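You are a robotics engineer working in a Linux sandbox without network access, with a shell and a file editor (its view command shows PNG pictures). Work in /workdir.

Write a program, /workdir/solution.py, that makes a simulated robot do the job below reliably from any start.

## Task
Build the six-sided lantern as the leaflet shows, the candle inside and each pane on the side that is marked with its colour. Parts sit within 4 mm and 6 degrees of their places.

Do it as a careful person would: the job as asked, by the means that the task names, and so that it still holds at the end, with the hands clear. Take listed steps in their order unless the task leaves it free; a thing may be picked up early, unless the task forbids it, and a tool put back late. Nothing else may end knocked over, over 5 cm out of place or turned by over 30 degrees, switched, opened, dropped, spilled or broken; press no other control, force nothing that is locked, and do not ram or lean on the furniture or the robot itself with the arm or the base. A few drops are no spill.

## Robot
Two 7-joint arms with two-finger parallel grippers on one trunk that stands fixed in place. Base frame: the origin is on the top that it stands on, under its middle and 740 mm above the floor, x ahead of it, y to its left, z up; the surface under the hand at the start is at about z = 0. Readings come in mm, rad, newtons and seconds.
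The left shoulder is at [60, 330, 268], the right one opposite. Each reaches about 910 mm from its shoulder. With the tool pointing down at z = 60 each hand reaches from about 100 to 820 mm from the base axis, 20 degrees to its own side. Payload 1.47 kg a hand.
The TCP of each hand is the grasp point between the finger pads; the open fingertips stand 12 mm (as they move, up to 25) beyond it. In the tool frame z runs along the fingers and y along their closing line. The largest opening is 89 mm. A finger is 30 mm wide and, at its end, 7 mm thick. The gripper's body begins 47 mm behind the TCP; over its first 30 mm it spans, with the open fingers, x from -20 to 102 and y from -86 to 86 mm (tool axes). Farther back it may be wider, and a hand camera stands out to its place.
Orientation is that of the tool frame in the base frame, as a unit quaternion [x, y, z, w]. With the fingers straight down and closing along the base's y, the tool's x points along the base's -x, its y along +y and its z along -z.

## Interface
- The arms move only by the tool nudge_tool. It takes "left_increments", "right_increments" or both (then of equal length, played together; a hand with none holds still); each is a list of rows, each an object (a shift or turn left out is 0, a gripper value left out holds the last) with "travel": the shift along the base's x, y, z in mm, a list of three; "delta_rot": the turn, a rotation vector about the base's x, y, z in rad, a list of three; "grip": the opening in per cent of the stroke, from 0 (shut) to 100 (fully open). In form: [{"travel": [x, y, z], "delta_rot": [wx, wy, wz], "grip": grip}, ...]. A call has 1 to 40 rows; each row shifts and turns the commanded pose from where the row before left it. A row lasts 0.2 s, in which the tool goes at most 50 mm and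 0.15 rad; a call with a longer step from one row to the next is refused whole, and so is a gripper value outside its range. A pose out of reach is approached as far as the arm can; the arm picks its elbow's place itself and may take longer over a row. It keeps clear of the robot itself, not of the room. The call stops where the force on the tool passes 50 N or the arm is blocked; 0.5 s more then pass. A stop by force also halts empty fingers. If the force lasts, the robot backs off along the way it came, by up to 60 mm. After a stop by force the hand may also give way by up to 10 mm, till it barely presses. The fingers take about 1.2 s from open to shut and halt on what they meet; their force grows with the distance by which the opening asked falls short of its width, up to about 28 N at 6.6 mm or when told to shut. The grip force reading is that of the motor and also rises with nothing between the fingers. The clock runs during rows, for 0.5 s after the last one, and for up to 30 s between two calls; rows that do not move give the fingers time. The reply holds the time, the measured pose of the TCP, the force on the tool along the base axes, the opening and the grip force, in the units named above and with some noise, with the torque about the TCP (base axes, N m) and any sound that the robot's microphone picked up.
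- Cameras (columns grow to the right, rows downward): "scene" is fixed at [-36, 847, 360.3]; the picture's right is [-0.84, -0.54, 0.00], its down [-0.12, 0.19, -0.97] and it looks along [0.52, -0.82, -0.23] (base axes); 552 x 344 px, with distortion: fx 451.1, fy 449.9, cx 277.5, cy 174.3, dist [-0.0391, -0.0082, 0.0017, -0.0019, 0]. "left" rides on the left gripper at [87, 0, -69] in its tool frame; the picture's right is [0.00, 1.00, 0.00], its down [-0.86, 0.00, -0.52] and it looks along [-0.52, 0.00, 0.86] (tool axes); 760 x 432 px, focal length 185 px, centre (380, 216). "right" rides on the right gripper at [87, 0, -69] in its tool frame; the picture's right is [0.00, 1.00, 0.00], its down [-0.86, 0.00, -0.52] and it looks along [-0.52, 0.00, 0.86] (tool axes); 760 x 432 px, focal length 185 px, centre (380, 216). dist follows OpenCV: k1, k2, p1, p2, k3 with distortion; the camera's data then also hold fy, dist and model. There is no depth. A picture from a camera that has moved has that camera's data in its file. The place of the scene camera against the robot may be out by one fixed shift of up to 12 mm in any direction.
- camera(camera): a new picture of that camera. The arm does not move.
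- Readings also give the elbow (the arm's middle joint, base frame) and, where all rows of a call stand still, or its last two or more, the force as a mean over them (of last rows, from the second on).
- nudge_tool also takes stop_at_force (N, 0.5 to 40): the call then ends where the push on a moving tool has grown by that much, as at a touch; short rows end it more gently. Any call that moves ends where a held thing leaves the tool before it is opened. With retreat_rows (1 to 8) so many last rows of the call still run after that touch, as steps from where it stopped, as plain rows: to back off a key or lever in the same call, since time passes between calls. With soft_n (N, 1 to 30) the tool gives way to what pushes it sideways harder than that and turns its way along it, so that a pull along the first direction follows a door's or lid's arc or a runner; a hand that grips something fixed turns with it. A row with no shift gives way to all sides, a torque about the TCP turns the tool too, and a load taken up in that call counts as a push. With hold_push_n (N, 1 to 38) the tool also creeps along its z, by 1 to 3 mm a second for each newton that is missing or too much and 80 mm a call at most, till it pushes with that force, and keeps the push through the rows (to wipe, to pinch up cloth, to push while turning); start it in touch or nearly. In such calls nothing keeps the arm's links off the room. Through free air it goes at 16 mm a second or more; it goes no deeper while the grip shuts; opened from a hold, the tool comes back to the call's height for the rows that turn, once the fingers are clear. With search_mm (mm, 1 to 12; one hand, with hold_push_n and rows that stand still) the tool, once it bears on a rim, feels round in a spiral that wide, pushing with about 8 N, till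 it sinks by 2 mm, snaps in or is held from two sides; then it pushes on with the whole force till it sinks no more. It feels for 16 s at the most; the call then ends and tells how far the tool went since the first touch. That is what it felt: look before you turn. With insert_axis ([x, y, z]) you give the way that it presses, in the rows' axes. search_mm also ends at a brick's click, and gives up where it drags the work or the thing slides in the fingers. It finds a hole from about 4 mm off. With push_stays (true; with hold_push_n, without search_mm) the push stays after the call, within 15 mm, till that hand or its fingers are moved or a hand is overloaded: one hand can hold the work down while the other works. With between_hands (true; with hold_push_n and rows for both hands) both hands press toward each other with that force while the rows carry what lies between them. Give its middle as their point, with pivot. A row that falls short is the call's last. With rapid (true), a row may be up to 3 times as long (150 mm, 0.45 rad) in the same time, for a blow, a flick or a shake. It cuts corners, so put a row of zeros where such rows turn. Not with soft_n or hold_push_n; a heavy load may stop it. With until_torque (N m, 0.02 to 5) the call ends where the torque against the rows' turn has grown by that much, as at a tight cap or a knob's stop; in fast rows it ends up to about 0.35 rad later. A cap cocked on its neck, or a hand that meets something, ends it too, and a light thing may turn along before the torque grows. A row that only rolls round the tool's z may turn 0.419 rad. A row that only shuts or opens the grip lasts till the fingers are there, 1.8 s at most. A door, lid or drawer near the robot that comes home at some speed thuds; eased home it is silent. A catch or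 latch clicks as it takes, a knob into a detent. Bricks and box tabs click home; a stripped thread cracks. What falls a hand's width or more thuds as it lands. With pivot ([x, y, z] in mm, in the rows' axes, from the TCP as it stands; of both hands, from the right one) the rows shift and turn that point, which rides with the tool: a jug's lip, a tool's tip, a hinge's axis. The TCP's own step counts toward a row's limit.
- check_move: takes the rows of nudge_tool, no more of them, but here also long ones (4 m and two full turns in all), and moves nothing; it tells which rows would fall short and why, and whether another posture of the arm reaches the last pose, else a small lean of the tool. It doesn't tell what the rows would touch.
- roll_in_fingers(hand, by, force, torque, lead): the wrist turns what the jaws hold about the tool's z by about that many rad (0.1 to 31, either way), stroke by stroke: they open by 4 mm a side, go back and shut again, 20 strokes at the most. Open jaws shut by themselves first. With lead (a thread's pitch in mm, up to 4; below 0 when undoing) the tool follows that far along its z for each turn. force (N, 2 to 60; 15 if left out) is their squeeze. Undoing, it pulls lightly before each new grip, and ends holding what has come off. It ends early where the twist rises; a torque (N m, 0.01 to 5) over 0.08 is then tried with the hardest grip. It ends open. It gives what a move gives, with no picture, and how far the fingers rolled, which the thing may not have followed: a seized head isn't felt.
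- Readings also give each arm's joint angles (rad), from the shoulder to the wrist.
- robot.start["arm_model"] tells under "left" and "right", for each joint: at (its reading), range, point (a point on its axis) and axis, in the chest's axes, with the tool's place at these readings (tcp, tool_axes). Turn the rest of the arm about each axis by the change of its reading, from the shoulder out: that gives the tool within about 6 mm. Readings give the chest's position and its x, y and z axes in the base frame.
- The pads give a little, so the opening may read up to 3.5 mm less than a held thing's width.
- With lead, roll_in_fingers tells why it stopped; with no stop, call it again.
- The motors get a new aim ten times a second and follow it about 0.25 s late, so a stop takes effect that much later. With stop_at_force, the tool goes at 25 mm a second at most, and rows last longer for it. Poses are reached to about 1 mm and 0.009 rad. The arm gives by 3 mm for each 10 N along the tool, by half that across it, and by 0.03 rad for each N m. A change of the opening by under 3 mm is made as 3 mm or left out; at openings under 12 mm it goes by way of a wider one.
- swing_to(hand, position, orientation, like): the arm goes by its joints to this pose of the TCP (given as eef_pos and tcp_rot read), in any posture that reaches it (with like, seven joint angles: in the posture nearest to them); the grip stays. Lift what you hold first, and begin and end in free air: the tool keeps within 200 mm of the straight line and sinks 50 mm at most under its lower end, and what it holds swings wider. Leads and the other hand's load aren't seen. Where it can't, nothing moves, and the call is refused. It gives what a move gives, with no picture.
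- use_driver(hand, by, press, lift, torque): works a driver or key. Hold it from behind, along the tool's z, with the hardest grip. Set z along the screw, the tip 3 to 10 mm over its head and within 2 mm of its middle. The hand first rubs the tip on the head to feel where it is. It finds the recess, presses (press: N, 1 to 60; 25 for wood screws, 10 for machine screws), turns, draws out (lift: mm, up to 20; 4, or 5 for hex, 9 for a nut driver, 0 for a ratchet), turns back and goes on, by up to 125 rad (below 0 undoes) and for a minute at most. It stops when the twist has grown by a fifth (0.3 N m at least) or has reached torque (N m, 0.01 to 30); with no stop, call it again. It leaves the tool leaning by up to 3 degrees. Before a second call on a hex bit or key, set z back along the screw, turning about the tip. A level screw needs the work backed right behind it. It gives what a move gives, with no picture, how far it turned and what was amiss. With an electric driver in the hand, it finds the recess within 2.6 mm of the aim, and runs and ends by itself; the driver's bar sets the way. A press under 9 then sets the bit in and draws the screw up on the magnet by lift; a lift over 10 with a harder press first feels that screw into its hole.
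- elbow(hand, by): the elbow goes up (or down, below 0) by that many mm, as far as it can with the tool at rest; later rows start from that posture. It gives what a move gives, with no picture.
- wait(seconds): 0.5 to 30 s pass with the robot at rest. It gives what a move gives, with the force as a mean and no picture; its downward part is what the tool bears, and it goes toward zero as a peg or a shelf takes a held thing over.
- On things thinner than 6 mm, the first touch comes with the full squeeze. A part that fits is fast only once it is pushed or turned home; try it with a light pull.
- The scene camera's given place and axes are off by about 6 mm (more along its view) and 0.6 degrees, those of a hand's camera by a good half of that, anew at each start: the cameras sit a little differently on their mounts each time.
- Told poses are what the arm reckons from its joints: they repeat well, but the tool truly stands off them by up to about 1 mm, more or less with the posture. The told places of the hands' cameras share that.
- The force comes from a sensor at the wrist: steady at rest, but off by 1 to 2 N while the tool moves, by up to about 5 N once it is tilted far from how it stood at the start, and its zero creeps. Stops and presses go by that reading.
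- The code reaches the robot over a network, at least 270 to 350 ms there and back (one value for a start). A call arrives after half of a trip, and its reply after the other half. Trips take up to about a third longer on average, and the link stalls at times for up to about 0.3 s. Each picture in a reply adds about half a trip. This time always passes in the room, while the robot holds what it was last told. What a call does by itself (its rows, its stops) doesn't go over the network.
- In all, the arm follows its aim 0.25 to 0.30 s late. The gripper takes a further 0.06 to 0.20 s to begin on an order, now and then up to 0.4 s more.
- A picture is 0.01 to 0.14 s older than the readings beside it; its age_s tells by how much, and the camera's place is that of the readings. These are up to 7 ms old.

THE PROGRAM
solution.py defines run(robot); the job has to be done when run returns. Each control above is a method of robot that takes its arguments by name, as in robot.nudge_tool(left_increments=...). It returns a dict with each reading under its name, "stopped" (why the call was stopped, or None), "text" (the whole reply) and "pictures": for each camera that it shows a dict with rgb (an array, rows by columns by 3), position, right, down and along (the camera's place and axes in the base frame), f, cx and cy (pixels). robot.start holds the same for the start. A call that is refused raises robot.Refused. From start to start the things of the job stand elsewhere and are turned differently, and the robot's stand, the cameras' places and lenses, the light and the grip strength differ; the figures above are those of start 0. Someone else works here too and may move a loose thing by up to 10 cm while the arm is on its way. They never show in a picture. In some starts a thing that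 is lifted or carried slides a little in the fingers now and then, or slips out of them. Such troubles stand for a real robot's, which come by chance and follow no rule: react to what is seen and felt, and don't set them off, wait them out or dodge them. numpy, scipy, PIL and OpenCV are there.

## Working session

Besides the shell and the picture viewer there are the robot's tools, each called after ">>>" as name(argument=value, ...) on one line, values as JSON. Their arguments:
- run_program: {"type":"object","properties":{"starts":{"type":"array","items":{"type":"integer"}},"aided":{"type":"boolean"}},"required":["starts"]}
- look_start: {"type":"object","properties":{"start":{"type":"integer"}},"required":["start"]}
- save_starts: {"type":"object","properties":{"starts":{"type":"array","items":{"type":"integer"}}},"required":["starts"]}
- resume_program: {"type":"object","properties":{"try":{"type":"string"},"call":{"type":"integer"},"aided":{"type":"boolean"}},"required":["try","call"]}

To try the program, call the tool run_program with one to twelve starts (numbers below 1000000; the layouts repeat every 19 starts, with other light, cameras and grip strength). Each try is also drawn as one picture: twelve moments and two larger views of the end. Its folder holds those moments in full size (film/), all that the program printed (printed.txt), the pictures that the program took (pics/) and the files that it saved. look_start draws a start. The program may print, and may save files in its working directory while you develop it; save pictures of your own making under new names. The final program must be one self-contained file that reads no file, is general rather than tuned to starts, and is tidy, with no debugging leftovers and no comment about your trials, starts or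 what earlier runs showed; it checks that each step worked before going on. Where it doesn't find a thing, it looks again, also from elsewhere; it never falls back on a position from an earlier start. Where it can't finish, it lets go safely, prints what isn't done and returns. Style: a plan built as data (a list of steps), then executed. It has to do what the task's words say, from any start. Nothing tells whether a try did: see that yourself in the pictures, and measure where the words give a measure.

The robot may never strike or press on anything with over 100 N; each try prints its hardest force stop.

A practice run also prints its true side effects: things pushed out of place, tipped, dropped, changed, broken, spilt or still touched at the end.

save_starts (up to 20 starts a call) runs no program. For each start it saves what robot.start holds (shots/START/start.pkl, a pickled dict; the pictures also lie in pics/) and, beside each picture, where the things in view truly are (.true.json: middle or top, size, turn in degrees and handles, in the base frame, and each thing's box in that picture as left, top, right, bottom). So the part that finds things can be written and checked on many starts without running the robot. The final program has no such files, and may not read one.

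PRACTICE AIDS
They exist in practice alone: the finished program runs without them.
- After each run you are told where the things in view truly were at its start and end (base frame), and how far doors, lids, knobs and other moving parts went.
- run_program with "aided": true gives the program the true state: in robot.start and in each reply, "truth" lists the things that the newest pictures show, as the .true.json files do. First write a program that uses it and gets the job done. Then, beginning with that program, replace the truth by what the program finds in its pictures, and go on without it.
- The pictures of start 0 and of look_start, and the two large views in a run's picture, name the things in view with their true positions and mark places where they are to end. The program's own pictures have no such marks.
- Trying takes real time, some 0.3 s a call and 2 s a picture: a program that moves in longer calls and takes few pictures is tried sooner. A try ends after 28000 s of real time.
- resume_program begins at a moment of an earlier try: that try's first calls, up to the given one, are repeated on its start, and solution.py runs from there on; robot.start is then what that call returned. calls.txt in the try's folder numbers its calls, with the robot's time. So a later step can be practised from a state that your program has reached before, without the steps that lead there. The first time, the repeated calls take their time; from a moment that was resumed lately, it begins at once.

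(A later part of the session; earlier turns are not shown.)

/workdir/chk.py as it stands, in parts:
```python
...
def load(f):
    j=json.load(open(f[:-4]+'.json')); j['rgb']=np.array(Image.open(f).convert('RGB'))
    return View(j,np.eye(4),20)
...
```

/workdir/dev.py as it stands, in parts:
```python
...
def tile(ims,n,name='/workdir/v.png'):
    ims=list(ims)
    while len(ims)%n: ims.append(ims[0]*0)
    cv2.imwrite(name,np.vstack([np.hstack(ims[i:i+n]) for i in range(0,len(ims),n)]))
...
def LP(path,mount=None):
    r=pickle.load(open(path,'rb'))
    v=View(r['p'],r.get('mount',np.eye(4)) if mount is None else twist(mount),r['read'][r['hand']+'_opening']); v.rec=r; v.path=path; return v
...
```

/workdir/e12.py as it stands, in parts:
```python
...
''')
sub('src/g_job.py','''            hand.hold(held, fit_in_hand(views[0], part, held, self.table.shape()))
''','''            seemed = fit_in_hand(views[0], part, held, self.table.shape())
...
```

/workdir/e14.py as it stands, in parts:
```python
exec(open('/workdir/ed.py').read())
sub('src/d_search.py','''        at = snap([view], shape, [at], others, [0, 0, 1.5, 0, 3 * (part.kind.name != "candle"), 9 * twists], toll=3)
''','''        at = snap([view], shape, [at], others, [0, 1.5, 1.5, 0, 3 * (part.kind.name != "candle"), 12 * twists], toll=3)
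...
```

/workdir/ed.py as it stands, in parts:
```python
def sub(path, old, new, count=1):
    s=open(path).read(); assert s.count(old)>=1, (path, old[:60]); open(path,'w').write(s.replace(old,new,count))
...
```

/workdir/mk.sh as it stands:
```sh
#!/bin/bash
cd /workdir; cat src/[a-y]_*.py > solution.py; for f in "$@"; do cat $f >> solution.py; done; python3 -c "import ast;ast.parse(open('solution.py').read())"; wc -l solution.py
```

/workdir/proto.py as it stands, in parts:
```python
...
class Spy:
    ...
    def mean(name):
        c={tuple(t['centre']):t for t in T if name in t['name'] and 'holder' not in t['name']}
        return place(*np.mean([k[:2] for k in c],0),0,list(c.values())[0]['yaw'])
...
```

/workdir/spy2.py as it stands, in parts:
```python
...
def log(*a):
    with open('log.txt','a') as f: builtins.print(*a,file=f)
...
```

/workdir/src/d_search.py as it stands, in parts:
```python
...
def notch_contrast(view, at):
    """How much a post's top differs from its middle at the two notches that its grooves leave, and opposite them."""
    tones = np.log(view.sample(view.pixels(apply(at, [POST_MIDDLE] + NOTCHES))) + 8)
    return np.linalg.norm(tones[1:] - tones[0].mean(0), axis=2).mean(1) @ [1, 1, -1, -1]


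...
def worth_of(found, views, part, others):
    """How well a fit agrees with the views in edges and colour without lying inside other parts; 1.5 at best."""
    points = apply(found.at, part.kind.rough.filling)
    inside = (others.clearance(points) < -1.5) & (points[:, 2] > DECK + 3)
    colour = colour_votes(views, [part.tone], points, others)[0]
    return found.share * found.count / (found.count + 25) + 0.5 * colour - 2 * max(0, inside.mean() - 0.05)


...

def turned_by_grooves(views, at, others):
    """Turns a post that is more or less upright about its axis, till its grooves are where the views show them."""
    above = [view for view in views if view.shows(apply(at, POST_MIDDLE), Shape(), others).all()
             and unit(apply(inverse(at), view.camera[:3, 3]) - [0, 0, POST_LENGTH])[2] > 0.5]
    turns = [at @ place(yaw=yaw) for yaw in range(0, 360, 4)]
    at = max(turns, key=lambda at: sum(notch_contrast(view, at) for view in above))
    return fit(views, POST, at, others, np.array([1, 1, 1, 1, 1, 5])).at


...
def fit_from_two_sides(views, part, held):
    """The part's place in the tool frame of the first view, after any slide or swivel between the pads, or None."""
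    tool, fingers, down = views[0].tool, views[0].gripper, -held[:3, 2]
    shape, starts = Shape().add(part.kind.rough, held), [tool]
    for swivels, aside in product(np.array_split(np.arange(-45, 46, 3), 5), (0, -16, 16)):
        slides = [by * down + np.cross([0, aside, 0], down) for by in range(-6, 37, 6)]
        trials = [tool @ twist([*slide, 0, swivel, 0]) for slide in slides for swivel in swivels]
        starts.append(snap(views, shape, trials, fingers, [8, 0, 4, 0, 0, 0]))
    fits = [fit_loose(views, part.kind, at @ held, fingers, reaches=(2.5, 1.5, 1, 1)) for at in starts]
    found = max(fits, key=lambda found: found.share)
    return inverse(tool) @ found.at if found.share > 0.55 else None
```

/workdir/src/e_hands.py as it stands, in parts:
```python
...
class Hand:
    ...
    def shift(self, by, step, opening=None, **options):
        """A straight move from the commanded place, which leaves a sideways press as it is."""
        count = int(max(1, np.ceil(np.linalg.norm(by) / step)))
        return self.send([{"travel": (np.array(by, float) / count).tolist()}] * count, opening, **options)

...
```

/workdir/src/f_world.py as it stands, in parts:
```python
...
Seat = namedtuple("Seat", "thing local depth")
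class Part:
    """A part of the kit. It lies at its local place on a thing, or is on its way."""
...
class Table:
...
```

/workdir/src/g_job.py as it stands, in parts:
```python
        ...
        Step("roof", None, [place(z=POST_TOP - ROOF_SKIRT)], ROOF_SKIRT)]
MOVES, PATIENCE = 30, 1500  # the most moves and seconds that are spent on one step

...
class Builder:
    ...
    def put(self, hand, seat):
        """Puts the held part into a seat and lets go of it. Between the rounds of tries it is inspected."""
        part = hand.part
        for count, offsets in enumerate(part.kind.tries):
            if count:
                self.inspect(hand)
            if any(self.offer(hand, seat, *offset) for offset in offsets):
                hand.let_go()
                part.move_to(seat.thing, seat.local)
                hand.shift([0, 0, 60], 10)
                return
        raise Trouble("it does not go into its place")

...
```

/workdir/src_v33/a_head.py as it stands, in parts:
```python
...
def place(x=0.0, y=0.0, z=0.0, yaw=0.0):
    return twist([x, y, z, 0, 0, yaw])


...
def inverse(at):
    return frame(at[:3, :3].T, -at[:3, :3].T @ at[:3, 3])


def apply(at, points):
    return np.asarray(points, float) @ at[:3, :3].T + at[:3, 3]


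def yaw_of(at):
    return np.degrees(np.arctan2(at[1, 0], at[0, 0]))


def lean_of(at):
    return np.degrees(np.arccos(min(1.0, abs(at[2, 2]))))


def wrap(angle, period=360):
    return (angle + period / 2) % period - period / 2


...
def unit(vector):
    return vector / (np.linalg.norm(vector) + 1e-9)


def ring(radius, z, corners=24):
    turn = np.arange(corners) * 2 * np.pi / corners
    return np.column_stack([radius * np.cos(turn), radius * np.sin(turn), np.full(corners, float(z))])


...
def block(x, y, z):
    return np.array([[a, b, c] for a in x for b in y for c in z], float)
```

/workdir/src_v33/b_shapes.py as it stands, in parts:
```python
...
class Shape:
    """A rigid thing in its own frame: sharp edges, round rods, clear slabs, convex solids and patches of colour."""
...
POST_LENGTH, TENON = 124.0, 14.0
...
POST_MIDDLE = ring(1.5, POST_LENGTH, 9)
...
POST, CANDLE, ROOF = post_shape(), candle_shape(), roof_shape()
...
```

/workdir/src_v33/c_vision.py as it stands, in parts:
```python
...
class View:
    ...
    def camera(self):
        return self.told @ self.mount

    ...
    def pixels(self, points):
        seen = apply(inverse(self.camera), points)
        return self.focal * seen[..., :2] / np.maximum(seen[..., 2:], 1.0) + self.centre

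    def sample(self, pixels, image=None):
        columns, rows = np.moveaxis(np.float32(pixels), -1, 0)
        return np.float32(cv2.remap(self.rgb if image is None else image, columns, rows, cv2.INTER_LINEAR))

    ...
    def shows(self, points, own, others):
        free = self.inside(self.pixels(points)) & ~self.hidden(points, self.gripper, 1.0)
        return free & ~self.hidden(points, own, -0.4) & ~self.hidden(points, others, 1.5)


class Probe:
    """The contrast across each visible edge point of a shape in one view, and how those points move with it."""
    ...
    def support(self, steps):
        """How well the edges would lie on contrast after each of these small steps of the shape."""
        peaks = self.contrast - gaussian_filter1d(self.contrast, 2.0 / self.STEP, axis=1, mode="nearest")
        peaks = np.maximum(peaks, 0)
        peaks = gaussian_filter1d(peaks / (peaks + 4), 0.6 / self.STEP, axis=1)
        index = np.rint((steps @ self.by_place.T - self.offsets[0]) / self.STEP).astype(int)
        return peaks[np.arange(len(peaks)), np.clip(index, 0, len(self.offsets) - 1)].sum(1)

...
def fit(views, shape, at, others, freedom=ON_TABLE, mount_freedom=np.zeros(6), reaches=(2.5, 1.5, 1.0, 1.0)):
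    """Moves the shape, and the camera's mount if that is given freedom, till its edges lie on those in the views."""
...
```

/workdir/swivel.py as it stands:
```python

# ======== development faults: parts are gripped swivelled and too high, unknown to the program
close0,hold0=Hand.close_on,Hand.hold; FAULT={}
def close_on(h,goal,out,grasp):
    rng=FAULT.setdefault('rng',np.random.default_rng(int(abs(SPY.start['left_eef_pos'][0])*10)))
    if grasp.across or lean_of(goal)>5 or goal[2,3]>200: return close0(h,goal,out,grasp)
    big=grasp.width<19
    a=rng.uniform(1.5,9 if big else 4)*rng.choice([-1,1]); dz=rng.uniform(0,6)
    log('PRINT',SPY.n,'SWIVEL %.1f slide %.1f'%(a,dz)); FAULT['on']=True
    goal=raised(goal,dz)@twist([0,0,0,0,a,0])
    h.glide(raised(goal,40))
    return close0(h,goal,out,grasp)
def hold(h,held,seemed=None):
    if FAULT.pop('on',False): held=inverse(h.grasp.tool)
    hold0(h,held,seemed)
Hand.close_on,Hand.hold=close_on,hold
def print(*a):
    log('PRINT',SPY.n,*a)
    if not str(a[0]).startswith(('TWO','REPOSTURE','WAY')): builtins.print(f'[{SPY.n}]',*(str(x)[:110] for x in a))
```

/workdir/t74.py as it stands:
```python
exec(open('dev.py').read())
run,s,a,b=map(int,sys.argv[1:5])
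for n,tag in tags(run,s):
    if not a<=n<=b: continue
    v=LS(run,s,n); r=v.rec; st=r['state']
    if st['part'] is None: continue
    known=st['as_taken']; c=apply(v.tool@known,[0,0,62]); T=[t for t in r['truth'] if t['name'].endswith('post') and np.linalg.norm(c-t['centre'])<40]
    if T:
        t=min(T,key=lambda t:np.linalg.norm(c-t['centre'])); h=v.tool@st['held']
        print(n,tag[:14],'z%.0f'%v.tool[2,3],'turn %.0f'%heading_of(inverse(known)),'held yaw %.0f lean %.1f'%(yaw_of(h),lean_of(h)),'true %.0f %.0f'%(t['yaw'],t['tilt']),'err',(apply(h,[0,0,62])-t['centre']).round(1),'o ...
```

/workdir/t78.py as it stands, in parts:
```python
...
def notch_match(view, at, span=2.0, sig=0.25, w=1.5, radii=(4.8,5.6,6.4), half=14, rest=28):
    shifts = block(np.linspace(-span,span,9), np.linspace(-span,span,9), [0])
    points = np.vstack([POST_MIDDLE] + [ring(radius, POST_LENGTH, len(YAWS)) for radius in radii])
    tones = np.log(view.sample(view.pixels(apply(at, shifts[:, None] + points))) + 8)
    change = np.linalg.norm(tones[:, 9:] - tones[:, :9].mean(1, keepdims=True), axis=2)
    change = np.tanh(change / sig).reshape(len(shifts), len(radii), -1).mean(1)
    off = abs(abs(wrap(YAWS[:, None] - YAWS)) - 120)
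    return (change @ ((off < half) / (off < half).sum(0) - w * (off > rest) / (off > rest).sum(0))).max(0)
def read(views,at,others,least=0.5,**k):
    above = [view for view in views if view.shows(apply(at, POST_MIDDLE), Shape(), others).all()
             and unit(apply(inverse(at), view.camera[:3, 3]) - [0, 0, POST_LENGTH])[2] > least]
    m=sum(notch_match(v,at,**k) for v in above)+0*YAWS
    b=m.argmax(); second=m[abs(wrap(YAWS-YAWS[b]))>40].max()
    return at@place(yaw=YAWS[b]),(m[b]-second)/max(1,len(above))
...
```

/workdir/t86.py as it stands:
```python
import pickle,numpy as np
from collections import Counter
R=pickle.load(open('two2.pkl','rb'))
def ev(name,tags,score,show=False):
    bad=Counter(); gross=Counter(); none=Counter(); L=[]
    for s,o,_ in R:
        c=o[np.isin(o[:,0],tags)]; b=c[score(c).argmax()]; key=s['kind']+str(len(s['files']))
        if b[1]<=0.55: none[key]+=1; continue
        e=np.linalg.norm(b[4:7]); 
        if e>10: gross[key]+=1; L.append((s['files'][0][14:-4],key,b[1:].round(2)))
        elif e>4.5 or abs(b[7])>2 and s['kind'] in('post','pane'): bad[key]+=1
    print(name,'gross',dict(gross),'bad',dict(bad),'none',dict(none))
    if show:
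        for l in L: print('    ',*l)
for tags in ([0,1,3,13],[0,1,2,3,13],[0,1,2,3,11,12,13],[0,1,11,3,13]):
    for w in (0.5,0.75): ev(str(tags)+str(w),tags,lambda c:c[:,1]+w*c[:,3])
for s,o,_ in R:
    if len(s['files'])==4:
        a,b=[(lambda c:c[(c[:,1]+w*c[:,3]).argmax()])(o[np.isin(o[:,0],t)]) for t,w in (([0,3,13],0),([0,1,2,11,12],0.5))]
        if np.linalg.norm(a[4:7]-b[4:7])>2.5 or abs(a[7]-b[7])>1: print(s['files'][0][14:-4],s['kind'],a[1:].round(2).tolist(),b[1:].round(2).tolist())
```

```bash
cd /workdir && sed -i '/^for tags/,$d' t86.py && echo "ev('worth',[0,1,3,13],lambda c:c[:,1]*c[:,2]/(c[:,2]+25)+0.5*c[:,3],True)" >> t86.py && python3 t86.py && cat > e15.py <<'EOF'
exec(open('/workdir/ed.py').read())
f='src/d_search.py'
sub(f,'''    for swivels, aside in product(np.array_split(np.arange(-45, 46, 3), 5), (0, -16, 16)):
        slides = [by * down + np.cross([0, aside, 0], down) for by in range(-6, 37, 6)]
''','''    ranges = [(0, 12), (0, 36), (-16, 36), (16, 36)]        # the shift aside, and the longest slide
    for swivels, (aside, longest) in product(np.array_split(np.arange(-45, 46, 3), 5), ranges):
        slides = [by * down + np.cross([0, aside, 0], down) for by in range(-6, longest + 1, 6)]
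''')
sub(f,'''    found = max(fits, key=lambda found: found.share)
    return inverse(tool) @ found.at if found.share > 0.55 else None
''','''    found = max(fits, key=lambda found: worth_of(found, views, part, fingers))
    return inverse(tool) @ found.at if found.share > 0.55 else None
''')
sub(f,'''def turned_by_grooves(views, at, others):
    """Turns a post that is more or less upright about its axis, till its grooves are where the views show them."""
    above = [view for view in views if view.shows(apply(at, POST_MIDDLE), Shape(), others).all()
             and unit(apply(inverse(at), view.camera[:3, 3]) - [0, 0, POST_LENGTH])[2] > 0.5]
    turns = [at @ place(yaw=yaw) for yaw in range(0, 360, 4)]
    at = max(turns, key=lambda at: sum(notch_contrast(view, at) for view in above))
    return fit(views, POST, at, others, np.array([1, 1, 1, 1, 1, 5])).at
''','''def notch_match(view, at, yaws, shifts):
    """For each yaw, how well a post's top shows notches at its grooves and nowhere else, after the best shift."""
    points = np.vstack([POST_MIDDLE, ring(5, POST_LENGTH, len(yaws)), ring(6, POST_LENGTH, len(yaws))])
    tones = np.log(view.sample(view.pixels(apply(at, block(shifts, shifts, [0])[:, None] + points))) + 8)
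    middle, rim = np.split(tones, [len(POST_MIDDLE)], axis=1)
    differs = np.tanh(2 * np.linalg.norm(rim - middle.mean(1, keepdims=True), axis=2))
    off = abs(abs(wrap(np.tile(yaws, 2)[:, None] - yaws)) - 120)
    return (differs @ ((off < 14) / (off < 14).sum(0) - 2.5 * (off > 28) / (off > 28).sum(0))).max(0)


def turned_by_grooves(views, at, others):
    """Turns a post that is more or less upright about its axis, till its grooves are where the views show them.

    Each view is matched by itself, since they may disagree by a few mm on where the post is.
    """
    yaws, shifts, merit = np.arange(0, 360, 6), np.arange(-2.5, 2.6, 0.5), 0
    steps = np.pad(block(shifts, shifts, [-1.5, 0, 1.5]), ((0, 0), (0, 3)))
    for view in views:
        probes = (Probe(view, POST, at @ place(yaw=yaw), others, 16) for yaw in yaws)
        merit += np.array([probe.support(steps).max() - 0.3 * len(probe.contrast) for probe in probes])
        from_above = unit(apply(inverse(at), view.camera[:3, 3]) - [0, 0, POST_LENGTH])[2] > 0.4
        if from_above and view.shows(apply(at, POST_MIDDLE), Shape(), others).all():
            merit += 40 * notch_match(view, at, yaws, shifts)
    return fit(views, POST, at @ place(yaw=yaws[merit.argmax()]), others, np.array([1, 1, 1, 1, 1, 5])).at
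''')
sub('src/g_job.py','''        for count, offsets in enumerate(part.kind.tries):
''','''        for count, offsets in enumerate(part.kind.tries if seat.thing is self.table.plinth else part.kind.tries[:2]):
''')
sub('src/g_job.py','MOVES, PATIENCE = 30, 1500  #','MOVES, PATIENCE = 30, 3000  #')
EOF
python3 e15.py; awk 'length>120' src/*.py; grep -n "note_stray\|part.views" src/*.py; cat > t87.py <<'EOF'
exec(open('dev.py').read())
from multiprocessing import Pool
import time
T=Table()
def one(s):
    part=Part(s['kind'],Seat(None,None,0)); part.colour=s['colour']; V=[LP(f) for f in s['files']]; t=time.process_time()
    h=fit_from_two_sides(V,part,s['taken']); t1=time.process_time()
    if h is None: return s['files'][0],s['kind'],None
    at=V[0].tool@h; e=apply(at,[0,0,dict(post=62,pane=54,candle=34,roof=51)[s['kind']]])-s['truth']['centre']; y=0
    if s['kind']=='post' and len(V)==4: y=wrap(yaw_of(turned_by_grooves(V,at,V[0].gripper))-s['truth']['yaw'])
    l=lean_of(at)
    return s['files'][0],s['kind'],(np.linalg.norm(e),min(l,180-l)-min(s['truth']['tilt'],180-s['truth']['tilt']),y,t1-t,time.process_time()-t1)
S=[r[0] for r in pickle.load(open('two2.pkl','rb'))]
with Pool(2) as p: R=p.map(one,S,4)
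for f,k,r in R:
    if r is None or r[0]>4.5 or abs(r[1])>2 and k in('post','pane') or abs(r[2])>4: print(f[14:-4],k,r and np.round(r[:3],1))
print('cpu',np.max([r[3:] for _,_,r in R if r],0))
EOF
OMP_NUM_THREADS=1 OPENBLAS_NUM_THREADS=1 timeout 578 python3 t87.py
```

```text
worth gross {} bad {'post2': 6, 'pane4': 4} none {}
src/f_world.py:219:            self.note_stray(part, best[1], best[0].at)
src/f_world.py:222:    def note_stray(self, part, views, at):
src/f_world.py:223:        part.views, points, others = views, part.kind.rough.filling, self.shape(without=part)
src/f_world.py:233:        views, others = part.views[-5:] + [view], self.shape(without=part)
src/f_world.py:235:        self.note_stray(part, views, at)
src/g_job.py:228:            table.note_stray(part, views, end_for_end(at, PANE_HEIGHT) if part.colour and at[2, 2] < 0 else at)
```

```bash
cd /workdir && sed -n 196,222p src/f_world.py; sed -n '/^def best_views/,/^def colour_votes/p' src/c_vision.py src/d_search.py; OMP_NUM_THREADS=1 OPENBLAS_NUM_THREADS=1 python3 t87.py > t87.out 2>&1; cat t87.out
```

```text
        part.move_to(None)
        return False

    def find_stray(self, views, part, seats, least_worth):
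        """Tells whether the views show a part anywhere and anyhow, perhaps askew in a seat, and notes that."""
        kind, others = part.kind, self.shape(without=part)
        known = [other for other in self.parts if other.thing and other is not part]
        maps = [unexplained(view, part, known) for view in views]
        spots = [apply(seat.thing.at @ seat.local, kind.rough.corners.mean(0)) for seat in seats]
        spots += blobs(views, maps, part.left_at)
        trials = [fill_blob(views, maps, kind.rough, spot, aloft) for spot, aloft in product(spots, (2, 150))]
        most, found = max(votes for _, votes in trials), []
        for at, votes in trials:
            if votes > 0:
                best = best_views(views, kind.rough, at, others)
                found.append((fit_loose(best, kind, at, others), best, 0.2 * votes / most))

        def worth(one):
            return worth_of(*one[:2], part, others) + one[2]

        found = [(best_nearby(*one[:2], part, others), *one[1:]) for one in sorted(found, key=worth)[-2:]]
        best = max(found, key=worth, default=None)
        if best and worth(best) > least_worth and best[0].share > 0.6:
            self.note_stray(part, best[1], best[0].at)
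        return part.thing is self.ground

    def note_stray(self, part, views, at):
def best_views(views, shape, at, others, count=4):
    """The views that show most of the shape, and show it largest."""
    def extent(view):
        points = apply(at, shape.outline(apply(inverse(at), view.camera[:3, 3]))[0][::3])
        points = points[view.shows(points, Shape().add(shape, at), others)]
        return (1 / np.linalg.norm(points - view.camera[:3, 3], axis=1)).sum()
    return sorted(views, key=extent, reverse=True)[:count]


def colour_votes(views, colours, points, others):
Still running in the background as job /tmp/bash_jobs.1000/612c26c91415 (pid 2456).
```

```bash
cd /workdir && cat t87.out
```

```text
028_start10/p373 post [5.8 1.  0. ]
035_start42/p1029 pane [5.  0.8 0. ]
035_start42/p1069 pane [6.7 0.3 0. ]
035_start42/p1111 pane [6.7 0.8 0. ]
035_start42/p1151 pane [4.8 0.3 0. ]
057_start105/p218 post [ 5.1 -0.5  0. ]
058_start106/p310 post [3.  2.1 0. ]
058_start106/p486 post [ 3.3 -2.4  0. ]
058_start106/p927 post [ 3.9 -2.7  0. ]
058_start106/p940 post [ 6.5 -1.1  0. ]
cpu [10.74  1.13]
```

```bash
cd /workdir && ./mk.sh spy.py swivel.py
```

```text
2112 solution.py
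```

>>> run_program(starts=[106,111,113], aided=true)

```text
start 106: the program ran to its end; ended at 2757 s after 1222 calls; force stops 0; side effects: none; picture: runs/059_start106/film.png
truly, at the start (base frame, mm): lantern plinth middle [206.0, -37.0, 11.0], turned 73.0 degrees; lantern post middle [289.0, 243.0, 70.0], turned -82.0 degrees; lantern post middle [297.0, 188.0, 70.0], turned -82.0 degrees; lantern post middle [305.0, 134.0, 70.0], turned -82.0 degrees; lantern post middle [348.0, 252.0, 70.0], turned -82.0 degrees; lantern post middle [356.0, 197.0, 70.0], turned -82.0 degrees; lantern post middle [364.0, 143.0, 70.0], turned -82.0 degrees; orange pane middle [269.0, -251.0, 62.0], turned -76.0 degrees; green pane middle [323.0, -238.0, 62.0], turned -76.0 degrees; blue pane middle [290.0, -332.0, 62.0], turned -76.0 degrees; orange pane middle [397.0, -305.0, 62.0], turned -76.0 degrees; green pane middle [373.0, -225.0, 62.0], turned -76.0 degrees; blue pane middle [343.0, -319.0, 62.0], turned -76.0 degrees; flameless votive middle [405.0, 43.0, 34.0], turned -82.0 degrees; lantern roof middle [535.0, 220.0, 51.0], turned 3.0 degrees; leaflet middle [580.0, -199.0, 133.0], turned -95.0 degrees
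truly, at the end (base frame, mm): lantern plinth middle [206.0, -37.0, 11.0], turned 73.0 degrees; lantern post middle [188.0, -94.0, 70.0], turned -106.0 degrees; lantern post middle [264.0, -23.0, 70.0], turned 13.0 degrees; lantern post middle [247.0, -81.0, 70.0], turned -47.0 degrees; orange pane middle [218.0, -87.0, 76.0], turned -167.0 degrees; green pane middle [256.0, -52.0, 76.0], turned -107.0 degrees; lantern roof middle [206.0, -36.0, 173.0], turned -47.0 degrees; leaflet middle [580.0, -199.0, 133.0], turned -95.0 degrees; pane holder middle [331.0, -279.0, 12.0], turned -76.0 degrees; post holder middle [326.0, 193.0, 11.0], turned -82.0 degrees
 JAM post 14.5
[148] JAM post 14.5
[164] JAM post 14.3
[176] JAM post 16.8
[185] JAM post 14.0
[220] JAM post 13.8
[232] JAM post 14.1
[249] JAM post 14.4
[260] JAM post 16.4
[269] JAM post 15.8
[284] stopped follow<travel<offer<put<fetch stopped in row 6 (left hand): the held thing left the tool; the comman [333.5, -28.0, 293.5]
[284] SOUND ['heard: thud']
[284] post: the left arm did not get there (stopped in row 6 (left hand): the held thing left the tool; the commande
[300] FOUND ('table', '[397. -56.   9.] err [ 2.  -0.2 -0. ] lean 90.0/90 yaw 6/6') 
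[313] post: the right arm cannot swing there (it found no way there; nothing moved)
[331] FOUND ('table', '[407. -82.   9.] err [ 2.1  0.3 -0.1] lean 90.0/90 yaw -25/-25') 
[354] post: it is not seen in the fingers
[358] stopped follow<travel<lay_down<free_hands<look_for stopped in row 14 (right hand): the held thing left the tool; the comm [383.9, -4.9, 76.3]
[375] FOUND ('table', '[387.  -2.   9.] err [ 1.6  0.7 -0. ] lean 90.0/90 yaw -44/-44') 
[450] stopped follow<travel<inspect<watch<offer stopped in row 12 (left hand): the held thing left the tool; the comma [420.8, 55.7, 309.6]
[450] SOUND ['heard: thud']
[450] post: the left arm did not get there (stopped in row 12 (left hand): the held thing left the tool; the command
[465] FOUND ('table', '[485.  77.   9.] err [ 0.7 -0.6 -0.1] lean 90.0/90 yaw -78/102') 
[498] FOUND ('table', '[426. -41.   9.] err [ 2.2  0.6 -0.1] lean 90.0/90 yaw -50/130') 
[523] post: it is not seen in the fingers
[544] FOUND ('table', '[396.   8.   9.] err [ 2.4  0.2 -0. ] lean 90.0/90 yaw -45/135') 
[626] JAM post 12.1
[748] JAM pane 106.3
[761] JAM pane 106.5
[807] JAM pane 107.3
[818] JAM pane 106.6
[868] JAM pane 109.2
[923] JAM pane 105.2
[936] JAM pane 105.3
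[1019] stopped follow<glide<rise<take<fetch stopped in row 1 (right hand): the held thing left the tool; the comma [395.5, -306.5, 137.1]
[1019] orange pane: the right arm did not get there (stopped in row 1 (right hand): the held thing left the tool; the
[1035] FOUND ('table', '[ 412. -360.   45.] err [ 1.4 -0.2  1.1] lean 66.2/114 yaw -76/104') 
[1059] NO WAY <genexpr>
[1059] orange pane: the other hand cannot take it
[1078] FOUND ('table', '[401. -34.  26.] err [ 1.3  0.7 -0.5] lean 90.0/90 yaw 144/70') 
[1100] NO WAY <genexpr>
[1100] orange pane: the other hand cannot take it
[1119] FOUND ('table', '[400. -37.  26.] err [ 1.4  0.1 -0.5] lean 90.0/90 yaw 62/160') 
[1221] The lantern is built.
time 2756.8 cpu 379

start 111: the program ran to its end; ended at 1312 s after 623 calls; force stops 0; side effects: none; picture: runs/059_start111/film.png
truly, at the start (base frame, mm): lantern plinth middle [290.0, 22.0, 11.0], turned 19.0 degrees; lantern post middle [271.0, 306.0, 70.0], turned -105.0 degrees; lantern post middle [257.0, 253.0, 70.0], turned -105.0 degrees; lantern post middle [243.0, 200.0, 70.0], turned -105.0 degrees; lantern post middle [329.0, 291.0, 70.0], turned -105.0 degrees; lantern post middle [315.0, 237.0, 70.0], turned -105.0 degrees; lantern post middle [301.0, 184.0, 70.0], turned -105.0 degrees; orange pane middle [188.0, -142.0, 62.0], turned -114.0 degrees; green pane middle [238.0, -164.0, 62.0], turned -114.0 degrees; blue pane middle [154.0, -218.0, 62.0], turned -114.0 degrees; orange pane middle [254.0, -264.0, 62.0], turned -114.0 degrees; green pane middle [285.0, -186.0, 62.0], turned -114.0 degrees; blue pane middle [204.0, -241.0, 62.0], turned -114.0 degrees; flameless votive middle [459.0, 84.0, 34.0], turned 147.0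 degrees; lantern roof middle [506.0, 301.0, 51.0], turned 92.0 degrees; leaflet middle [629.0, -50.0, 133.0], turned -90.0 degrees
truly, at the end (base frame, mm): lantern plinth middle [290.0, 22.0, 11.0], turned 19.0 degrees; lantern post middle [233.0, 2.0, 70.0], turned -161.0 degrees; lantern post middle [245.0, 61.0, 70.0], turned 139.0 degrees; lantern post middle [279.0, -37.0, 70.0], turned -101.0 degrees; lantern post middle [347.0, 41.0, 70.0], turned 19.0 degrees; lantern post middle [302.0, 81.0, 70.0], turned 80.0 degrees; lantern post middle [336.0, -18.0, 70.0], turned -41.0 degrees; green pane middle [307.0, -28.0, 76.0], turned -160.0 degrees; blue pane middle [341.0, 12.0, 76.0], turned -102.0 degrees; green pane middle [272.0, 71.0, 76.0], turned -161.0 degrees; blue pane middle [239.0, 31.0, 76.0], turned -100.0 degrees; lantern roof middle [291.0, 21.0, 173.0], turned 19.0 degrees; post holder middle [286.0, 245.0, 11.0], turned -105.0 degrees; pane holder middle [219.0, -202.0, 12.0], turned -115.0 degrees; leaflet middle [629.0, -50.0, 133.0], turned -90.0 degrees
[346] JAM pane 110.6
[358] JAM pane 110.3
[411] JAM pane 108.8
[486] JAM pane 105.5
[495] JAM pane 105.6
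[547] JAM pane 109.7
[558] JAM pane 109.0
[623] The lantern is built.
time 1311.4 cpu 74

start 113: the program ran to its end; ended at 1260 s after 626 calls; force stops 0; side effects: none; picture: runs/059_start113/film.png
truly, at the start (base frame, mm): lantern plinth middle [177.0, -45.0, 11.0], turned -100.0 degrees; lantern post middle [197.0, 261.0, 70.0], turned -93.0 degrees; lantern post middle [194.0, 207.0, 70.0], turned -93.0 degrees; lantern post middle [191.0, 152.0, 70.0], turned -93.0 degrees; lantern post middle [257.0, 258.0, 70.0], turned -93.0 degrees; lantern post middle [254.0, 203.0, 70.0], turned -93.0 degrees; lantern post middle [251.0, 148.0, 70.0], turned -93.0 degrees; orange pane middle [419.0, -149.0, 62.0], turned -122.0 degrees; green pane middle [466.0, -179.0, 62.0], turned -122.0 degrees; blue pane middle [374.0, -220.0, 62.0], turned -122.0 degrees; orange pane middle [467.0, -279.0, 62.0], turned -122.0 degrees; green pane middle [509.0, -206.0, 62.0], turned -122.0 degrees; blue pane middle [421.0, -250.0, 62.0], turned -122.0 degrees; flameless votive middle [348.0, 46.0, 34.0], turned 75.0 degrees; lantern roof middle [582.0, 303.0, 51.0], turned 7.0 degrees; pane holder middle [442.0, -213.0, 12.0], turned -122.0 degrees
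truly, at the end (base frame, mm): lantern plinth middle [177.0, -45.0, 11.0], turned -100.0 degrees; lantern post middle [166.0, -104.0, 70.0], turned -100.0 degrees; lantern post middle [223.0, -84.0, 70.0], turned -40.0 degrees; lantern post middle [234.0, -25.0, 70.0], turned 20.0 degrees; orange pane middle [195.0, -94.0, 76.0], turned -161.0 degrees; green pane middle [228.0, -55.0, 76.0], turned -101.0 degrees; blue pane middle [211.0, -6.0, 76.0], turned -40.0 degrees; lantern roof middle [178.0, -45.0, 173.0], turned -40.0 degrees; pane holder middle [441.0, -213.0, 12.0], turned -122.0 degrees; post holder middle [224.0, 205.0, 11.0], turned -93.0 degrees; leaflet middle [662.0, -41.0, 133.0], turned -90.0 degrees
[54] JAM candle 9.9
[63] JAM candle 9.9
[358] JAM pane 109.9
[371] JAM pane 109.7
[421] JAM pane 109.5
[431] JAM pane 108.9
[480] JAM pane 109.8
[493] JAM pane 110.5
[570] JAM pane 108.8
[626] The lantern is built.
time 1259.5 cpu 68
```

```bash
cd /workdir && python3 t74.py 59 106 100 284 | cut -c1-120; awk -F'[][ ]' '($2>=100 && $2<=284)' runs/059_start106/log.txt | grep "TWO\|short\|SWIVEL\|POST" | cut -c1-150; grep "calib\|TWO SIDES post" runs/059_start106/log.txt | cut -c1-150 | sed -n '1,2p;9,14p'; grep "track plinth" runs/059_start106/log.txt | sed -n 5,16p
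```

```text
112 watch<offer<pu z281 turn 180 held yaw -47 lean 0.3 true -47 6 err [ 4.3 -4.1  3.8] open 18.0
116 inspect<watch< z310 turn 180 held yaw -0 lean 0.2 true 0 6 err [ 5.7 -0.1  3.8] open 18.0
121 watch<offer<pu z280 turn 180 held yaw -47 lean 0.3 true -47 2 err [ 1.8 -2.4  0.5] open 18.0
125 inspect<watch< z310 turn 180 held yaw -0 lean 0.3 true 0 2 err [ 2.8 -0.1  0.2] open 18.0
130 watch<offer<pu z280 turn 180 held yaw -47 lean 0.3 true -40 1 err [ 1.9 -1.3  0.5] open 17.6
134 watch<offer<pu z140 turn 180 held yaw -47 lean 0.2 true -40 1 err [ 2.8 -1.2  3.2] open 17.6
139 watch<offer<pu z280 turn 180 held yaw -47 lean 0.3 true -40 1 err [ 1.9 -1.8  3.3] open 17.6
143 watch<offer<pu z140 turn 180 held yaw -47 lean 0.1 true -40 1 err [ 2.4 -1.4  3.5] open 17.6
153 inspect<put<fe z310 turn 180 held yaw -0 lean 0.3 true 7 1 err [ 2.  -0.3  3.3] open 17.6
158 watch<offer<pu z280 turn 180 held yaw -47 lean 0.2 true -40 1 err [ 2.3 -1.   0.5] open 17.6
162 watch<offer<pu z140 turn 180 held yaw -47 lean 0.3 true -39 0 err [ 2.2 -0.9  2.8] open 17.6
167 watch<offer<pu z280 turn 180 held yaw -47 lean 0.1 true -40 0 err [ 2.2 -1.2  2.9] open 17.6
171 watch<offer<pu z140 turn 180 held yaw -47 lean 0.2 true -39 0 err [ 3.1 -1.2  2.2] open 17.6
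179 watch<offer<pu z279 turn 180 held yaw -48 lean 0.2 true -40 2 err [ 2.5 -2.7  1.9] open 17.6
183 watch<offer<pu z142 turn 180 held yaw -47 lean 0.4 true -39 2 err [ 2.8 -2.2  1.3] open 17.6
188 watch<offer<pu z280 turn 180 held yaw -43 lean 0.2 true -36 2 err [ 3.2 -2.3  2.5] open 17.6
192 watch<offer<pu z141 turn 180 held yaw -43 lean 0.3 true -35 2 err [ 3.3 -2.1  1.1] open 17.6
196 inspect<watch< z310 turn 180 held yaw -0 lean 0.3 true 11 3 err [ 3.6 -0.3  3.6] open 17.6
201 watch<offer<pu z280 turn 180 held yaw -43 lean 0.1 true -32 1 err [ 2.1 -1.9  2.1] open 17.6
205 inspect<watch< z310 turn 180 held yaw 0 lean 0.3 true 12 1 err [ 2.  -0.1  2.6] open 17.6
210 watch<offer<pu z280 turn 180 held yaw -43 lean 0.3 true -32 1 err [ 2.3 -1.9  2. ] open 17.6
214 watch<offer<pu z143 turn 180 held yaw -43 lean 0.2 true -32 1 err [ 1.7 -1.6  1.7] open 17.6
223 watch<offer<pu z280 turn 180 held yaw -51 lean 0.3 true -40 0 err [ 1.8 -1.9  2.7] open 17.6
227 watch<offer<pu z144 turn 180 held yaw -51 lean 0.1 true -40 0 err [ 2.2 -1.7  1.9] open 17.6
237 inspect<put<fe z309 turn 180 held yaw -0 lean 0.3 true 12 0 err [ 2.3 -0.4  2.8] open 17.6
242 watch<offer<pu z280 turn 180 held yaw -47 lean 0.3 true -35 1 err [ 2.2 -2.1  2.6] open 17.6
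246 watch<offer<pu z143 turn 180 held yaw -47 lean 0.3 true -36 0 err [ 1.9 -1.7  2.1] open 17.6
252 watch<offer<pu z281 turn 180 held yaw -39 lean 0.0 true -28 0 err [ 1.9 -2.   3.7] open 17.6
256 watch<offer<pu z143 turn 180 held yaw -39 lean 0.4 true -28 1 err [ 2.8 -1.9  2.1] open 17.6
263 watch<offer<pu z279 turn 180 held yaw -55 lean 0.4 true -44 2 err [ 3.  -2.6  2.4] open 17.6
267 watch<offer<pu z143 turn 180 held yaw -55 lean 0.2 true -43 2 err [ 3.1 -3.   2.2] open 17.6
272 watch<offer<pu z281 turn 180 held yaw -48 lean 0.1 true -36 3 err [ 3.1 -2.6  2.9] open 17.6
276 watch<offer<pu z144 turn 180 held yaw -47 lean 0.2 true -35 3 err [ 2.8 -2.8  1.6] open 17.6
280 inspect<watch< z310 turn 180 held yaw -0 lean 0.1 true 11 3 err [ 3.6 -0.8  1.5] open 17.6
PRINT 104 SWIVEL 5.9 slide 2.5
PRINT 119 TWO SIDES post s0.21 [-10.5  -0.7  -2.6  -0.7   6.9   0. ] [417.  55. 262.] err [ 2.7 -0.1  0.8] lean 7.1/6 yaw -0/0
PRINT 128 TWO SIDES post s0.30 [-10.8   0.5  -3.1  -0.1   6.7   0. ] [422.  55. 262.] err [ 2.4  0.4 -0.3] lean 0.9/2 yaw -0/0
[136 296s]   short 14.5 miss [  2.6   0.5 -14.3   0.2   0.1   0.1]
[148 316s]   short 14.5 miss [  2.4  -0.  -14.3  -0.    0.2   0.3]
PRINT 156 TWO SIDES post s0.34 [-11.   -0.3  -2.7  -0.5   6.8   0. ] [422.  55. 262.] err [ 2.1 -0.5  0.8] lean 0.3/1 yaw -0/7
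[164 355s]   short 14.3 miss [  3.5   0.1 -14.    0.1   0.2   0.1]
[176 374s]   short 16.8 miss [  3.5  -0.1 -16.5   0.1   0.2   0.2]
[185 390s]   short 14.0 miss [  3.6   0.4 -13.7   0.3   0.5   0.2]
PRINT 199 TWO SIDES post s0.29 [-15.8  -0.6  -3.   -0.7   9.3   0.1] [420.  56. 261.] err [ 1.8 -0.1  1.8] lean 2.8/3 yaw -0/11
PRINT 208 TWO SIDES post s0.26 [-15.9  -0.5  -2.9  -0.6   9.4   0.1] [421.  56. 261.] err [ 1.9 -0.1  2.7] lean 0.2/1 yaw 0/12
[220 468s]   short 13.8 miss [  3.3   0.1 -13.4   0.5   0.4  -0. ]
[232 488s]   short 14.1 miss [  3.7   0.1 -13.7   0.1   0.3   0. ]
PRINT 240 TWO SIDES post s0.33 [-15.8  -0.4  -2.3  -0.6   9.7   0. ] [422.  55. 260.] err [ 2.7 -0.7  3.3] lean 0.4/0 yaw -0/11
[249 528s]   short 14.4 miss [  4.4   0.3 -13.9   0.4   0.    0.4]
[260 547s]   short 16.4 miss [  4.3   0.5 -15.9   0.3  -0.   -0.1]
[269 562s]   short 15.8 miss [  4.2   0.2 -15.4   0.2   0.1  -0.3]
PRINT 283 TWO SIDES post s0.31 [-20.   -0.5  -2.6  -0.6  11.9   0.1] [421.  55. 261.] err [ 1.8 -0.6  1.5] lean 2.2/3 yaw -0/11
[8 14s] search plinth {'calibrated': False} 206.3 -36.6 -3.5 y13.2 l0.0 0.91
[11 20s] search plinth {'near': True, 'calibrated': False} 208.0 -36.7 -2.1 y13.3 l0.0 0.93
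[26 51s] search plinth {'near': True, 'calibrated': False} 208.3 -31.9 -2.7 y13.2 l0.0 0.9
[28 56s] search plinth {'near': True, 'calibrated': False} 201.3 -36.2 -2.3 y13.2 l0.0 0.87
[28 56s] calib left [ 1.76 -1.01 -4.04  0.28  0.31  0.6 ] s0.88
PRINT 119 TWO SIDES post s0.21 [-10.5  -0.7  -2.6  -0.7   6.9   0. ] [417.  55. 262.] err [ 2.7 -0.1  0.8] lean 7.1/6 yaw -0/0
PRINT 128 TWO SIDES post s0.30 [-10.8   0.5  -3.1  -0.1   6.7   0. ] [422.  55. 262.] err [ 2.4  0.4 -0.3] lean 0.9/2 yaw -0/0
PRINT 156 TWO SIDES post s0.34 [-11.   -0.3  -2.7  -0.5   6.8   0. ] [422.  55. 262.] err [ 2.1 -0.5  0.8] lean 0.3/1 yaw -0/7
[86 183s]   track plinth 206.1 -37.7 0.0 y12.7 l0.0 s0.87 n468
[90 190s]   track plinth 206.8 -37.4 0.0 y12.7 l0.0 s0.90 n445
[96 204s]   track plinth 206.3 -37.5 0.0 y12.6 l0.0 s0.88 n522
[130 284s]   track plinth 206.6 -36.8 0.0 y12.8 l0.0 s0.84 n377
[134 291s]   track plinth 207.0 -36.4 0.0 y12.7 l0.0 s0.78 n234
[139 300s]   track plinth 206.8 -36.9 0.0 y12.7 l0.0 s0.85 n367
[143 306s]   track plinth 207.1 -36.5 0.0 y12.6 l0.0 s0.78 n235
[158 343s]   track plinth 206.7 -36.5 0.0 y12.8 l0.0 s0.86 n368
[162 350s]   track plinth 206.8 -36.4 0.0 y12.7 l0.0 s0.82 n236
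[167 359s]   track plinth 206.7 -36.8 0.0 y12.8 l0.0 s0.84 n375
[171 365s]   track plinth 207.0 -36.5 0.0 y12.5 l0.0 s0.76 n244
[179 379s]   track plinth 206.5 -37.0 0.0 y12.8 l0.0 s0.84 n350
```

```bash
cd /workdir && ./mk.sh && wc -l solution.py && awk 'length>120' src/*.py | head && ls src && grep -n "truth\|open(\|imwrite\|pickle" solution.py | head
```

```text
2012 solution.py
2012 solution.py
a_head.py
b_shapes.py
c_vision.py
d_search.py
e_hands.py
f_world.py
g_job.py
```

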